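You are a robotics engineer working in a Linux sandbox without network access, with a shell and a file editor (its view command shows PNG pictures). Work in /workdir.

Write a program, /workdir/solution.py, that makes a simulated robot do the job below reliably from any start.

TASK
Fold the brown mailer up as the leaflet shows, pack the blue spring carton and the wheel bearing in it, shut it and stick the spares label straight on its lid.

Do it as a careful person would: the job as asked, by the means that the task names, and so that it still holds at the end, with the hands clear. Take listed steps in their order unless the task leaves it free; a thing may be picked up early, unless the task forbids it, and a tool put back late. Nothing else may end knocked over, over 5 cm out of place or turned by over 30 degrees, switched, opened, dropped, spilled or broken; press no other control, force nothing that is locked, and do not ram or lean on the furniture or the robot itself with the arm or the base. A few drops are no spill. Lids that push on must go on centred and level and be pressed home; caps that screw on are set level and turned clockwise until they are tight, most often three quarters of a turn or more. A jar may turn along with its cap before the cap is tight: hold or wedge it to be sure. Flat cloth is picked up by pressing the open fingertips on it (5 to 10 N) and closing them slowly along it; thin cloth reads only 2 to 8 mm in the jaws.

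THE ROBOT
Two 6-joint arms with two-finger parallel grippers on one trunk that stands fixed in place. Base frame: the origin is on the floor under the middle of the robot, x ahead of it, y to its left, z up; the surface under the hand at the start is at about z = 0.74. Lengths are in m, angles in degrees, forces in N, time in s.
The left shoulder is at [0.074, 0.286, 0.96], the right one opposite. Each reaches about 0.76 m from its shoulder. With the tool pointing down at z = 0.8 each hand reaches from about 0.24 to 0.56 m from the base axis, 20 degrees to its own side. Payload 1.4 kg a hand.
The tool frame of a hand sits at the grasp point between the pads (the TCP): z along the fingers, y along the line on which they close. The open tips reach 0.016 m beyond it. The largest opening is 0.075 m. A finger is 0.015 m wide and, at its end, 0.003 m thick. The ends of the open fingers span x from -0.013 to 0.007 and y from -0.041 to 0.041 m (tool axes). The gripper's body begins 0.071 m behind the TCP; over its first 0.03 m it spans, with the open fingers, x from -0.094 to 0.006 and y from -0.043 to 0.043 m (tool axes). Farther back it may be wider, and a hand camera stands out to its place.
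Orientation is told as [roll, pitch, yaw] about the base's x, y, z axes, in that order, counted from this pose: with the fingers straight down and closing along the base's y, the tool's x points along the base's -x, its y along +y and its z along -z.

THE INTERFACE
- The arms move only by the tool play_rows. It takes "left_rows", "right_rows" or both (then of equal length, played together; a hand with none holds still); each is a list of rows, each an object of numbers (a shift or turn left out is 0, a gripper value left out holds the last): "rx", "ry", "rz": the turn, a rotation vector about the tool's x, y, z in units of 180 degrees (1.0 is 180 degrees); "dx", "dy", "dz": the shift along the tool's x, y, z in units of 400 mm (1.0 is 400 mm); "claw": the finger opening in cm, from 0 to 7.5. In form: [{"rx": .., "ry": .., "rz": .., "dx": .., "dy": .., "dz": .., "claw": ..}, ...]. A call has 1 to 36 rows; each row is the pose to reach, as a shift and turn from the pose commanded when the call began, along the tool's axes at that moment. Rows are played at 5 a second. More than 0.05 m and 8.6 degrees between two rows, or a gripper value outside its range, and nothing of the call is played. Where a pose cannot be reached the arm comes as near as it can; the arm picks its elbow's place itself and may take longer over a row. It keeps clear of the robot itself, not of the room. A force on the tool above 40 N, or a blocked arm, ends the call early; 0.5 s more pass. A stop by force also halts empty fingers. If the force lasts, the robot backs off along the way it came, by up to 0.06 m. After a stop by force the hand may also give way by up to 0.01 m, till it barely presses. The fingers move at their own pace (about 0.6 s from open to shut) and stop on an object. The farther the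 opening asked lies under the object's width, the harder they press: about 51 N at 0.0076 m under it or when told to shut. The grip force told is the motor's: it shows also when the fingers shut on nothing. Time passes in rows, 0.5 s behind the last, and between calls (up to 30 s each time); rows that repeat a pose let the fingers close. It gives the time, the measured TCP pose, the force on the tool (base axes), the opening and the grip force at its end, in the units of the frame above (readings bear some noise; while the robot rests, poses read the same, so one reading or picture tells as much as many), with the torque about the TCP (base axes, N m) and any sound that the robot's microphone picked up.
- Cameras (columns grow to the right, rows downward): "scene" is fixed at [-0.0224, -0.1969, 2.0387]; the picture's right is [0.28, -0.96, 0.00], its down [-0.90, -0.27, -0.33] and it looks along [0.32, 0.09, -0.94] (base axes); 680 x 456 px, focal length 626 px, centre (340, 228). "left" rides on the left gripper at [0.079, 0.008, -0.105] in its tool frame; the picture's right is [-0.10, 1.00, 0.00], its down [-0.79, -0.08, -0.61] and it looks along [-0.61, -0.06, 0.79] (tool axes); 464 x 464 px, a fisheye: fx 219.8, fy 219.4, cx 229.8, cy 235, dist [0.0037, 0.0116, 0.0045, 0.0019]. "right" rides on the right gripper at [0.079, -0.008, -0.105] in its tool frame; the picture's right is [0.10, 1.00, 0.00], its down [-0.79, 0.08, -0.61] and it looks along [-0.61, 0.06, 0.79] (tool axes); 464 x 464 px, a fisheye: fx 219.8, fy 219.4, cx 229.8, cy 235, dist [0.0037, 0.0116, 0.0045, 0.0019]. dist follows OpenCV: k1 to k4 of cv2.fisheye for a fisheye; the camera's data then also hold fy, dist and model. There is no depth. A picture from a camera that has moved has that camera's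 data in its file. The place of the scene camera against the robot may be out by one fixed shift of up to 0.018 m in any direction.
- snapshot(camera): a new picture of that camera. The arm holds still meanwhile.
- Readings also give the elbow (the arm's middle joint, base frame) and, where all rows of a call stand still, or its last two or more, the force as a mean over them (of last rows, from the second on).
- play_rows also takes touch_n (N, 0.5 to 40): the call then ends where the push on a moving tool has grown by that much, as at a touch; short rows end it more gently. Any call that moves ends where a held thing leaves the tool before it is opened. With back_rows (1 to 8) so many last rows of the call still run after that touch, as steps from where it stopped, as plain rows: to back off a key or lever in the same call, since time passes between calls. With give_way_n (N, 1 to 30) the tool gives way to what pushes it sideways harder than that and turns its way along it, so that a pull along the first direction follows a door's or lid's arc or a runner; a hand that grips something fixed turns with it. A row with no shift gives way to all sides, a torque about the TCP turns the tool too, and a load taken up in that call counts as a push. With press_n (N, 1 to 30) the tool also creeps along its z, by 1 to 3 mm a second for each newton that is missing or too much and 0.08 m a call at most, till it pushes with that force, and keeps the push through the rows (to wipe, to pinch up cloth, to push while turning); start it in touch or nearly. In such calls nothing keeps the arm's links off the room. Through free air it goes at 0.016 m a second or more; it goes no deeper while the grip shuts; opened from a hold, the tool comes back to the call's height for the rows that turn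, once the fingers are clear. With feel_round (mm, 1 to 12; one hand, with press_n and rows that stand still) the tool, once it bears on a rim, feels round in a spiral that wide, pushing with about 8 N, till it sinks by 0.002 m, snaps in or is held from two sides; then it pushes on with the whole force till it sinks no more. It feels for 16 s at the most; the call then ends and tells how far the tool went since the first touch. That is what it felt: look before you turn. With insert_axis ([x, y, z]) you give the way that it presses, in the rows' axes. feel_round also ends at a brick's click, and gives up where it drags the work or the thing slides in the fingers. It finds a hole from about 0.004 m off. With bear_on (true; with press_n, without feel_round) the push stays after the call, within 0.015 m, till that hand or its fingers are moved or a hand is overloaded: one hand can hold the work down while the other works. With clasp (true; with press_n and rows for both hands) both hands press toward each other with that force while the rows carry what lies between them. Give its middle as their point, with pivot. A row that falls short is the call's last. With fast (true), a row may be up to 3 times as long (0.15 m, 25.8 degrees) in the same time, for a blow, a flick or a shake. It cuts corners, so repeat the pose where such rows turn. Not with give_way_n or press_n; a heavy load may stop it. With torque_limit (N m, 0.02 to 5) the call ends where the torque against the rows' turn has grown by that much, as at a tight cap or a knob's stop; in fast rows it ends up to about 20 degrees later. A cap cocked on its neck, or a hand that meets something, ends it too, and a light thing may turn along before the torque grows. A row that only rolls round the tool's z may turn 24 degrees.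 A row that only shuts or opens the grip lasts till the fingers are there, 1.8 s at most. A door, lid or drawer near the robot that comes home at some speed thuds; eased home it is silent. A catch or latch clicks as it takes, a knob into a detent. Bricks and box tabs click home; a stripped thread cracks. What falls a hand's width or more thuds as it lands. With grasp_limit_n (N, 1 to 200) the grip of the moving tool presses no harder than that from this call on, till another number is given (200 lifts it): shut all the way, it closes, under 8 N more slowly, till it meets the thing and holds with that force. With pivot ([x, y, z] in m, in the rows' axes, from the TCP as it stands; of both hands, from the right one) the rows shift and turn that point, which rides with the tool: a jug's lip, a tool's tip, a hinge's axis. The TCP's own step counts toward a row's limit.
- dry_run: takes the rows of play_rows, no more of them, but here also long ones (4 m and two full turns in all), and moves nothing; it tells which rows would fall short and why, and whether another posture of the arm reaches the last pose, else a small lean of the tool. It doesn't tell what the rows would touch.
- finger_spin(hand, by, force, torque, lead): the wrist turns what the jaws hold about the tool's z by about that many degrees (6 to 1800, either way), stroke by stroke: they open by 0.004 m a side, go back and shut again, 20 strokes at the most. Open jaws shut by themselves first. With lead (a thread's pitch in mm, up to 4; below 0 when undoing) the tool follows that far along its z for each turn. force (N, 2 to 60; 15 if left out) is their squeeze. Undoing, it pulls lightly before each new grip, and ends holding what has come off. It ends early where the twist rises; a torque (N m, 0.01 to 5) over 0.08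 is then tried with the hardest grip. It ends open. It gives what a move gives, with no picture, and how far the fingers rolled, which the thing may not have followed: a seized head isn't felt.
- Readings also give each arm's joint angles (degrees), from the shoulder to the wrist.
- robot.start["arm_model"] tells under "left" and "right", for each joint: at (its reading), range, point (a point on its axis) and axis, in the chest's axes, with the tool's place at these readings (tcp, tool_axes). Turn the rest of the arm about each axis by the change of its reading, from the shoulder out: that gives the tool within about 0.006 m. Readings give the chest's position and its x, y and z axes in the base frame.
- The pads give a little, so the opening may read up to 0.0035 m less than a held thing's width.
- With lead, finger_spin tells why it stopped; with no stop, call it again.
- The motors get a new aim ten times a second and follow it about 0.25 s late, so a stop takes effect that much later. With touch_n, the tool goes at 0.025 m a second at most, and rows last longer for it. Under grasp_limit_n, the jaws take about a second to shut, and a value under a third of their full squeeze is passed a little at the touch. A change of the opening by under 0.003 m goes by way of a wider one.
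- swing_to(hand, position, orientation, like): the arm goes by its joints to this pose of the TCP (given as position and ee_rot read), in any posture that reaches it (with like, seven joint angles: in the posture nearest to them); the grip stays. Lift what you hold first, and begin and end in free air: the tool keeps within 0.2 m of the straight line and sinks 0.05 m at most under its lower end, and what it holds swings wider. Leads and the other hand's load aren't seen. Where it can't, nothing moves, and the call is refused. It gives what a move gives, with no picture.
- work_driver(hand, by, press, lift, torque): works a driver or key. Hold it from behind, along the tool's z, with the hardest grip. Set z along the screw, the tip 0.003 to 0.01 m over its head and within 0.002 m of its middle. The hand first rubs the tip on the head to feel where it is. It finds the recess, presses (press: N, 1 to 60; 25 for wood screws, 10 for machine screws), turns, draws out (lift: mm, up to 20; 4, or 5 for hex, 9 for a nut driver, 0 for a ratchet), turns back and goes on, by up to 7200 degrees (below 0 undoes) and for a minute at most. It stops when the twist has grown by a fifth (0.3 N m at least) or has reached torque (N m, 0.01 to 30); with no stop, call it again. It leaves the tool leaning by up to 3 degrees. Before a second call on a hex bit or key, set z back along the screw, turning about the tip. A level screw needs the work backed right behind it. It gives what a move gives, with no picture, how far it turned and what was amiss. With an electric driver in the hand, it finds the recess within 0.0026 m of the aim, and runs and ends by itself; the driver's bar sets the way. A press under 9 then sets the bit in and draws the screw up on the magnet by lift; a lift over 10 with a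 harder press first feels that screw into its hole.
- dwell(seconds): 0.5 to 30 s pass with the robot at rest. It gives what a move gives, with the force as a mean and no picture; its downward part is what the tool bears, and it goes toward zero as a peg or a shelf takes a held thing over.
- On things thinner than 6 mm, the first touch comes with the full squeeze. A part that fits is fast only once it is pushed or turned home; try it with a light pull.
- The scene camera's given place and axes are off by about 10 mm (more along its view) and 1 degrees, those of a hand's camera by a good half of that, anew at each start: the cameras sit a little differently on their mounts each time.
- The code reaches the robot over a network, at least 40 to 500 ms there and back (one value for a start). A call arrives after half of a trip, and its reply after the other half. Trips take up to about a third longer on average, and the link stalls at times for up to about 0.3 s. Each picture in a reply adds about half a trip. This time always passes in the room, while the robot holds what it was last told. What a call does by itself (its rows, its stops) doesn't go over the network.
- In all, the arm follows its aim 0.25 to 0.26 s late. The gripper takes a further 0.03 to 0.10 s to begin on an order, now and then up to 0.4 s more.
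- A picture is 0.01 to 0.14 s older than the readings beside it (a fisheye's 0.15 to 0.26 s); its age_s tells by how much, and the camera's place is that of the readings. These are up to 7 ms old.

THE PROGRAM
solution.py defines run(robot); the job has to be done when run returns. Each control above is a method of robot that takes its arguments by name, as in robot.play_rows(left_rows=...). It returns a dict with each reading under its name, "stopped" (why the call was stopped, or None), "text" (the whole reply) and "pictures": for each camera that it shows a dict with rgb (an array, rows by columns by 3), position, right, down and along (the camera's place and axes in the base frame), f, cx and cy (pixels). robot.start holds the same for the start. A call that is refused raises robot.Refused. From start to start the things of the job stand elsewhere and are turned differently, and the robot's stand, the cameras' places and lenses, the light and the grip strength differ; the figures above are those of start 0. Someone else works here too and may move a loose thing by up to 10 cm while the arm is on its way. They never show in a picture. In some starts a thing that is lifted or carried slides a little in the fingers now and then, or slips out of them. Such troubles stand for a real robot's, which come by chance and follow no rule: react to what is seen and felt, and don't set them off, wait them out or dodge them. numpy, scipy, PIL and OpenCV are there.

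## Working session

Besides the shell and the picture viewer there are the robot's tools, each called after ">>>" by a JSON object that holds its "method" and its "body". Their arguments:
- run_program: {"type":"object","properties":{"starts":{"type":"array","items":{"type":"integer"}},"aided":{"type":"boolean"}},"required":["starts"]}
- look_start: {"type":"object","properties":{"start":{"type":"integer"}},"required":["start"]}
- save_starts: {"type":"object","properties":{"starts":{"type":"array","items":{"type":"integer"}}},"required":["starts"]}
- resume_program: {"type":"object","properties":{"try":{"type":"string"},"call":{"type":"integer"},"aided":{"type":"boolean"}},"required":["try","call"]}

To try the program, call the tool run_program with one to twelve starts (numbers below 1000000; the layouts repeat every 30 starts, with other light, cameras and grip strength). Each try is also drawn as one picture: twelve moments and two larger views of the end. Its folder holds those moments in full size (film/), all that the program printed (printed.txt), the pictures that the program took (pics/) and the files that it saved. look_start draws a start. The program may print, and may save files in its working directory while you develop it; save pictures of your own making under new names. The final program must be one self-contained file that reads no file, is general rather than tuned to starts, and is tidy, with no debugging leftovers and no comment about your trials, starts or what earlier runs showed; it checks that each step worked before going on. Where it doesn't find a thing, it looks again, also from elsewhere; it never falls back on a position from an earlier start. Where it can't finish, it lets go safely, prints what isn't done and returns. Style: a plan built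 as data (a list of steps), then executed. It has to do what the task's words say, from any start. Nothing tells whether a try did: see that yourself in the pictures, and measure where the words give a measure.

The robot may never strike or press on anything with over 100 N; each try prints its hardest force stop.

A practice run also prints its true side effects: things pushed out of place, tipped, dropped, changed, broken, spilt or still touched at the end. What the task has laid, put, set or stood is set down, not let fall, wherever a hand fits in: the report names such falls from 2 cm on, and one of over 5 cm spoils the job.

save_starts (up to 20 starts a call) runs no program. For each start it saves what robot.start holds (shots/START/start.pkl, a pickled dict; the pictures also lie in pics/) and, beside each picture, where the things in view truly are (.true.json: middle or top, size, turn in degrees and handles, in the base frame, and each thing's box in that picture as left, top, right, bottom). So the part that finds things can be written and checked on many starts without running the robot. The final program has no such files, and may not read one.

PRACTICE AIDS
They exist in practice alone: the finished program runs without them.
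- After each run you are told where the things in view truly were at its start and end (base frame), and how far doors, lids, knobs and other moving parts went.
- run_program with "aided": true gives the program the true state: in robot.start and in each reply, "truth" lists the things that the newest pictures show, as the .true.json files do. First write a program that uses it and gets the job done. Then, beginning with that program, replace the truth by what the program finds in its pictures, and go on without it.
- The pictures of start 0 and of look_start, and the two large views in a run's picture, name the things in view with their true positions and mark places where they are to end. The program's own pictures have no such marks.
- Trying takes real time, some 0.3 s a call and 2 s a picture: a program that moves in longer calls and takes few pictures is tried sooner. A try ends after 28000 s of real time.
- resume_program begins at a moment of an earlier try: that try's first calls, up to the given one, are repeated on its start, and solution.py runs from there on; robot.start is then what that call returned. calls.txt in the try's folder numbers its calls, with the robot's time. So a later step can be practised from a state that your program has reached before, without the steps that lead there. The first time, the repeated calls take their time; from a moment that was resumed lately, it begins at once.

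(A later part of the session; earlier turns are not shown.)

```bash
cd /workdir; wc -l src/*.py; ls
```

```text
    52 src/clear.py
   228 src/core.py
    64 src/exp.py
    54 src/flat0.py
   198 src/job.py
   132 src/lab.py
   112 src/mailer.py
   237 src/moves.py
   203 src/moves0.py
     1 src/res.py
   199 src/rig.py
    50 src/rig0.py
    94 src/sight.py
   200 src/spots.py
    46 src/tips.py
   144 src/world.py
    51 src/x0.py
    28 src/x1.py
    15 src/x10.py
    40 src/x11.py
    63 src/x12.py
    70 src/x13.py
    64 src/x14.py
    51 src/x15.py
    21 src/x16.py
    33 src/x17.py
    28 src/x2.py
    54 src/x3.py
    74 src/x4.py
    41 src/x5.py
    63 src/x6.py
    23 src/x7.py
    24 src/x8.py
    30 src/x9.py
    39 src/y1.py
     3 src/y2.py
  2829 total
__pycache__
env.py
fake.py
geo.py
lg.py
mk.sh
mont.py
off.py
ov.py
pics
rs.py
runs
shots
solution.py
src
start0
sub.py
t_a.py
t_b.py
t_c.py
t_c0.py
t_cal.py
t_cal2.py
t_d.py
t_ekf.py
t_hand.py
t_kp.py
t_lay.py
t_rect.py
t_tip.py
t_ws.py
v
```

```bash
cd /workdir; cat src/core.py src/tips.py src/mailer.py
```

```text
from collections import namedtuple
from itertools import product

import cv2
import numpy as np
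from scipy.spatial import ConvexHull
from scipy.spatial.distance import cdist
from scipy.spatial.transform import Rotation

SIDES = ("left", "right")
DOWN = np.diag([-1.0, 1.0, -1.0])
UP = np.array([0.0, 0.0, 1.0])
TABLE = 0.74
TIP = 0.016


# ---------------------------------------------------------------- geometry

def unit(v):
    v = np.asarray(v, float)
    return v / np.linalg.norm(v)


def turn(axis, degrees):
    """Rotation matrix about a unit axis."""
    x, y, z = axis
    k = np.array([[0, -z, y], [z, 0, -x], [-y, x, 0]])
    a = np.radians(degrees)
    return np.eye(3) + np.sin(a) * k + (1 - np.cos(a)) * k @ k


def attitude(yaw=0.0, pitch=0.0, roll=0.0):
    """Tool axes for angles counted from the fingers-down pose."""
    return turn((0, 0, 1), yaw) @ turn((0, 1, 0), pitch) @ turn((1, 0, 0), roll) @ DOWN


def frame(rotation=None, position=(0, 0, 0)):
    t = np.eye(4)
    if rotation is not None:
        t[:3, :3] = rotation
    t[:3, 3] = position
    return t


def inverse(t):
    return frame(t[:3, :3].T, -t[:3, :3].T @ t[:3, 3])


def carry(t, points):
    return np.asarray(points, float) @ t[:3, :3].T + t[:3, 3]


def about(axis, point, degrees):
    r = turn(axis, degrees)
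    return frame(r, np.asarray(point) - r @ point)


def placed(x, y, yaw):
    return frame(turn(UP, yaw), (x, y, TABLE))


def heading(t):
    return np.degrees(np.arctan2(t[1, 0], t[0, 0]))


def cos_sin(degrees):
    return np.cos(np.radians(degrees)), np.sin(np.radians(degrees))


def steps(first, last, most):
    return np.linspace(first, last, int(np.ceil(abs(last - first) / most)) + 1)


def rotvec(rotation):
    return Rotation.from_matrix(rotation).as_rotvec()


def nudge(v):
    """Frame of a shift v[:3] and a rotation vector v[3:]."""
    return frame(Rotation.from_rotvec(v[3:6]).as_matrix(), v[:3])


def blend(a, b, share):
    w = rotvec(a[:3, :3].T @ b[:3, :3])
    return frame(a[:3, :3] @ Rotation.from_rotvec(w * share).as_matrix(),
                 a[:3, 3] + share * (b[:3, 3] - a[:3, 3]))


def apart(a, b):
    """Distance (m) and angle (degrees) between two frames."""
    return (np.linalg.norm(a[:3, 3] - b[:3, 3]),
            np.degrees(np.linalg.norm(rotvec(a[:3, :3].T @ b[:3, :3]))))


def wrap(degrees):
    return (degrees + 180.0) % 360.0 - 180.0


# -------------------------------------------------------------- kinematics

def tool_reading(reply, side):
    roll, pitch, yaw = reply[side + "_ee_rot"]
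    return frame(attitude(yaw, pitch, roll), reply[side + "_position"])


class Chain:
    """One arm's six joints, from the model that the robot gives at the start."""

    def __init__(self, start, side):
        model = start["arm_model"][side]
        keep = [i for i, a in enumerate(model["axis"]) if np.linalg.norm(a) > 0.5]
        self.keep = keep
        self.at = np.array(model["at"])[keep]
        self.limits = np.array(model["range"])[keep]
        self.axes = [unit(model["axis"][i]) for i in keep]
        chest = np.array(start["chest position"])
        self.points = [np.array(model["point"][i]) + chest for i in keep]
        u, _, v = np.linalg.svd(np.array(model["tool_axes"]).T)
        self.tool = frame(u @ v, np.array(model["tcp"]) + chest)
        wrist = self.points[5] + self.axes[5] * ((self.points[4] - self.points[5]) @ self.axes[5])
        self.wrist = carry(inverse(self.tool), wrist)
        out = unit((wrist - self.points[0]) * (1, 1, 0))
        plane = np.array([((p - self.points[0]) @ out, p[2]) for p in (*self.points[1:4], wrist)])
        self.shoulder, self.lengths = plane[0], np.linalg.norm(np.diff(plane, axis=0), axis=1)
        self.zero = self.angles(self.tool)
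        self.senses = np.sign(wrap(self.angles(self.forward(self.at + 2.0)) - self.zero))

    def links(self, q):
        t, out = np.eye(4), []
        for axis, point, angle in zip(self.axes, self.points, q - self.at):
            t = t @ about(axis, point, angle)
            out.append(t)
        return out

    def forward(self, q):
        return self.links(q)[-1] @ self.tool

    def jacobian(self, q):
        links = self.links(q)
        tool = links[-1] @ self.tool
        axes = np.array([t[:3, :3] @ a for t, a in zip(links, self.axes)])
        points = np.array([carry(t, p) for t, p in zip(links, self.points)])
        return tool, np.hstack([np.cross(axes, tool[:3, 3] - points), axes]).T

    def weight_torque(self, q):
        """The torque of the arm's own weight about each joint (N m)."""
        links = self.links(q)
        points = np.array([carry(t, p) for t, p in zip(links, self.points)])
        axes = np.array([t[:3, :3] @ a for t, a in zip(links, self.axes)])
        centres = np.array([points[0], *(points[1:4] + points[2:5]) / 2, points[5],
                            carry(links[-1] @ self.tool, (-0.04, 0, -0.085))])
        masses = np.array([0.0, 1.47, 0.98, 0.47, 0.4, 0.55])
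        moments = np.cumsum((centres * masses[:, None])[::-1], 0)[::-1]
        levers = moments - points * np.cumsum(masses[::-1])[::-1, None]
        return -9.81 * (levers[:, 1] * axes[:, 0] - levers[:, 0] * axes[:, 1])

    def angles(self, tool):
        """The six angles that make up a posture, each from a zero of its own (degrees)."""
        wrist = carry(tool, self.wrist)
        bearing = np.arctan2(*(wrist - self.points[0])[1::-1])
        out = np.array([np.cos(bearing), np.sin(bearing), 0.0])
        across, fingers = np.cross(UP, out), tool[:3, 2]
        dip = np.arctan2(-fingers[2], fingers @ out)
        upper, fore, last = self.lengths
        reach = (wrist - self.points[0]) @ out - self.shoulder[0] - last * np.cos(dip)
        rise = wrist[2] - self.shoulder[1] + last * np.sin(dip)
        bend = np.arccos(np.clip((reach ** 2 + rise ** 2 - upper ** 2 - fore ** 2) / (2 * upper * fore), -1, 1))
        lift = -np.arctan2(rise, reach) - np.arctan2(fore * np.sin(bend), upper + fore * np.cos(bend))
        swivel = np.sin(dip) * out + np.cos(dip) * UP
        roll = np.arctan2(swivel @ tool[:3, 1], -swivel @ tool[:3, 0])
        return np.degrees([bearing, lift, bend, dip - lift - bend, np.arcsin(fingers @ across), roll])

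    def solve(self, goal):
        """Joint angles for a pose of the tool, whether or not the joints go that far."""
        return self.at + self.senses * wrap(self.angles(goal) - self.zero)

    def slack(self, q):
        """By how many degrees each joint keeps off its nearer end."""
        return np.minimum(q - self.limits[:, 0], self.limits[:, 1] - q)

    def spare(self, q):
        """How much farther the arm would reach if its elbow were straight (m)."""
        bend = self.zero[2] + self.senses[2] * (q[2] - self.at[2])
        return self.lengths[:2].sum() * (1 - np.cos(np.radians(bend) / 2))


# ----------------------------------------------------------------- cameras

class View:
    """A picture with its lens and its place."""

    def __init__(self, data):
        self.rgb = np.asarray(data["rgb"])
        u, _, v = np.linalg.svd(np.array([data["right"], data["down"], data["along"]], float).T)
        self.pose = frame(u @ v, data["position"])
        self.f = np.array([data["f"], data.get("fy", data["f"])], float)
        self.centre = np.array([data["cx"], data["cy"]], float)
        self.dist = np.array(data["dist"], float) if "dist" in data else None

    def bend(self, angle):
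        k, a = self.dist, angle * angle
        return angle * (1 + a * (k[0] + a * (k[1] + a * (k[2] + a * k[3]))))

    def pixels(self, local):
        """Pixels of points given in the camera's own frame."""
        if self.dist is None:
            return local[..., :2] / np.maximum(local[..., 2:], 1e-6) * self.f + self.centre
        r = np.linalg.norm(local[..., :2], axis=-1, keepdims=True) + 1e-12
        return local[..., :2] / r * self.bend(np.arctan2(r, local[..., 2:])) * self.f + self.centre

    def project(self, points):
        return self.pixels(carry(inverse(self.pose), points))

    def rays(self, pixels):
        """Unit rays, in the camera's own frame."""
        xy = (np.asarray(pixels, float) - self.centre) / self.f
        r = np.linalg.norm(xy, axis=-1, keepdims=True) + 1e-12
        if self.dist is None:
            angle = np.arctan(r)
        else:
            angle = np.minimum(r, 1.6)
            for _ in range(8):
                angle -= 0.8 * (self.bend(angle) - np.minimum(r, 1.6))
        return np.concatenate([xy / r * np.sin(angle), np.cos(angle)], -1)

    def onto(self, pixels, height):
        rays = self.rays(pixels) @ self.pose[:3, :3].T
        return self.pose[:3, 3] + rays * ((height - self.pose[2, 3]) / rays[..., 2:])


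# Outlines of the two open fingertips in the left hand's picture, in pixels from each tip's end.
TIP_OUTLINES = ([(5.0, 30.0), (4.8, 14.0), (1.8, 0.6), (-1.8, 0.0), (-18.8, 28.0)],
                [(19.5, 27.5), (1.8, 0.0), (-1.9, 0.7), (-2.3, 16.0), (-0.8, 30.0)])
TIP_CORNER = np.array([0.0059, 0.0392, 0.016])


def sample(image, pixels):
    return cv2.remap(image, pixels[..., 0].astype("f4"), pixels[..., 1].astype("f4"),
                     cv2.INTER_LINEAR, borderMode=cv2.BORDER_REPLICATE)


def find_tip(shade, outline, guess):
    """Pixel of a dark fingertip's end near the guess, and how well its outline stands out."""
    points, normals = [], []
    for a, b in zip(outline[:-1], outline[1:]):
        length = np.linalg.norm(b - a)
        count = int(length) if length > 5 else 14
        points += [a + (b - a) * (k + 0.5) / count for k in range(count)]
        normals += [np.array([a[1] - b[1], b[0] - a[0]]) / length] * count
    points, normals = np.array(points), np.array(normals)
    normals *= np.sign(((points - [0, 20]) * normals).sum(1).mean())
    best = np.asarray(guess, float)
    for reach, step in ((26, 1.0), (1.5, 0.15)):
        ticks = np.arange(-reach, reach + step / 2, step)
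        shifts = best + np.stack(np.meshgrid(ticks, ticks), -1).reshape(-1, 2)
        at = shifts[:, None] + points
        inner, outer = sample(shade, at - 0.8 * normals), sample(shade, at + 0.8 * normals)
        score = (np.clip(outer - inner, -0.2, None) / (outer + inner + 10)).mean(1) if step == 1 else (outer - inner).mean(1)
        if step == 1:
            quality = score.max()
        best = shifts[score.argmax()]
    return best, quality


def find_tips(view, mount, side):
    """Pixels of the two open fingertips; the first is the one on the tool's -y."""
    shade = cv2.GaussianBlur(view.rgb[..., :2].astype("f4").mean(-1), (0, 0), 0.6)
    outlines = [np.array(o) for o in TIP_OUTLINES]
    if side == "right":
        outlines = [o * [-1, 1] for o in outlines[::-1]]
    corners = np.array([TIP_CORNER * [1, -1, 1], TIP_CORNER])
    guesses = view.pixels(carry(inverse(mount), corners))
    found = [find_tip(shade, o, g) for o, g in zip(outlines, guesses)]
    return np.array([f[0] for f in found]), min(f[1] for f in found), corners


# -------------------------------------------------------------- the mailer

CARD = 0.003


def both_halves(half):
    return half + [(-x, y) for x, y in half[::-1]]


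def die_line():
    """Each panel of the blank: parent, a point on its crease, the way it runs, outline (mm).

    The mailer's own frame: x to its right, y toward its lid, z up from under its floor.
    """
    panels = {
        "floor": (None, (0, 0), (0, 1), both_halves([(93.3, -56.5), (93.3, 56.5)])),
        "front wall": ("floor", (0, -56.5), (0, -1), both_halves(
            [(3, -106.5), (8, -110.5), (10, -115.5), (90, -115.5), (90, -56.5)])),
        "back wall": ("floor", (0, 56.5), (0, 1), both_halves([(90, 56.5), (90, 115.7)])),
        "lid": ("back wall", (0, 115.7), (0, 1), both_halves([(82, 115.7), (82, 225)])),
        "tuck flap": ("lid", (0, 225), (0, 1), both_halves([(77, 225), (77, 260), (72, 273), (60, 279)])),
    }
    ear = [(90, 60), (139, 61), (142, 64), (142, 99), (118, 111.5), (90, 113)]
    inner = [(159.2, 53.4), (217, 52), (217, 41), (221.5, 40), (221.5, 20), (217, 19)]
    sides = {
        "front ear": ("front wall", (90, -85), [(x, -y) for x, y in ear]),
        "back ear": ("back wall", (90, 85), ear),
        "outer wall": ("floor", (93.3, 0), [(93.3, -58), (152.4, -58), (152.4, 58), (93.3, 58)]),
        "wall top": ("outer wall", (152.4, 0), [(152.4, -53.5), (159.2, -53.4), (159.2, 53.4), (152.4, 53.5)]),
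        "inner wall": ("wall top", (159.2, 0), inner + [(x, -y) for x, y in inner[::-1]]),
        "lid wing": ("lid", (82, 170), [(82, 118), (100, 126), (118, 143), (132, 168), (132, 203), (82, 219)]),
    }
    for side, sign in (("left", -1), ("right", 1)):
        for name, (parent, (x, y), outline) in sides.items():
            parent = f"{side} {parent}" if parent in sides else parent
            panels[f"{side} {name}"] = (parent, (sign * x, y), (sign, 0), [(sign * a, b) for a, b in outline])
    return panels


class Blank:
    """The mailer as panels on creases, with points along the panels' edges."""

    def __init__(self):
        panels = die_line()
        self.names = list(panels)
        self.index = {name: k for k, name in enumerate(self.names)}
        self.parents = [self.index.get(p[0]) for p in panels.values()]
        self.pivots = np.array([(*p[1], 1.5) for p in panels.values()]) / 1000
        self.runs = np.array([(*p[2], 0.0) for p in panels.values()])
        self.axes = np.cross(self.runs, UP)
        self.outlines = [np.array(p[3], float) / 1000 for p in panels.values()]
        self.moved_by = np.eye(len(panels), dtype=bool)
        for k, parent in enumerate(self.parents):
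            if parent is not None:
                self.moved_by[k] |= self.moved_by[parent]
        self.chart = np.full((1201, 1201), -1, np.int32)
        for k, outline in enumerate(self.outlines):
            cv2.fillPoly(self.chart, [np.round(outline * 2000 + 600).astype(np.int32)], k)
        hulls = [ConvexHull(outline).equations for outline in self.outlines]
        self.hulls = np.array([np.resize(hull, (max(map(len, hulls)), 3)) for hull in hulls])
        edges = [(k, *e) for k, outline in enumerate(self.outlines) for e in self.along(outline)]
        self.owner = np.array([e[0] for e in edges])
        self.points = np.array([e[1] for e in edges])
        self.normals = np.array([e[2] for e in edges])
        self.neighbour = self.panel_at(self.points + 0.0008 * self.normals)

    @staticmethod
    def along(outline, step=0.005):
        after = np.roll(outline, -1, 0)
        sense = np.sign((outline[:, 0] * after[:, 1] - outline[:, 1] * after[:, 0]).sum())
        for a, b in zip(outline, after):
            count = int(np.linalg.norm(b - a) / step)
            way = unit(b - a)
            for k in range(count if count > 1 else 0):
                yield (*(a + (b - a) * (k + 0.5) / count), 0.0), (sense * way[1], -sense * way[0], 0.0)

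    def panel_at(self, flat):
        cell = np.clip(np.round(flat[..., :2] * 2000 + 600), 0, 1200).astype(int)
        return self.chart[cell[..., 1], cell[..., 0]]

    def frames(self, pose, folds):
        """For each panel, the frame that takes its place in the flat blank to where it is."""
        out = [pose]
        for k in range(1, len(self.names)):
            out.append(out[self.parents[k]] @ about(self.axes[k], self.pivots[k], folds[k]))
        return np.array(out)

    def rim(self, frames):
        owners = frames[self.owner]
        return np.einsum("nij,nj->ni", owners[:, :3, :3], self.points) + owners[:, :3, 3]

    def distances(self, frames, points):
        """For each panel, how far the points are from it."""
        local = (points - frames[:, None, :3, 3]) @ frames[:, :3, :3]
        beside = (local[..., :2] @ self.hulls[..., :2].transpose(0, 2, 1) + self.hulls[:, None, :, 2]).max(-1)
        return np.hypot(np.maximum(beside, 0), np.maximum(np.abs(local[..., 2] - CARD / 2) - CARD / 2, 0))

    def hits(self, frames, eye, rays):
        """The first panel that each ray meets (-1 for none), and how far off."""
        first, depth = np.full(len(rays), -1), np.full(len(rays), np.inf)
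        for k, panel in enumerate(frames):
            origin, ways = carry(inverse(panel), eye), rays @ panel[:3, :3]
            for level in (0.0, CARD / 2, CARD):
                t = (level - origin[2]) / (ways[:, 2] + 1e-12)
                met = (t > 0) & (t < depth) & (self.panel_at(origin + ways * t[:, None]) == k)
                first[met], depth[met] = k, t[met]
        return first, depth


BLANK = Blank()
```

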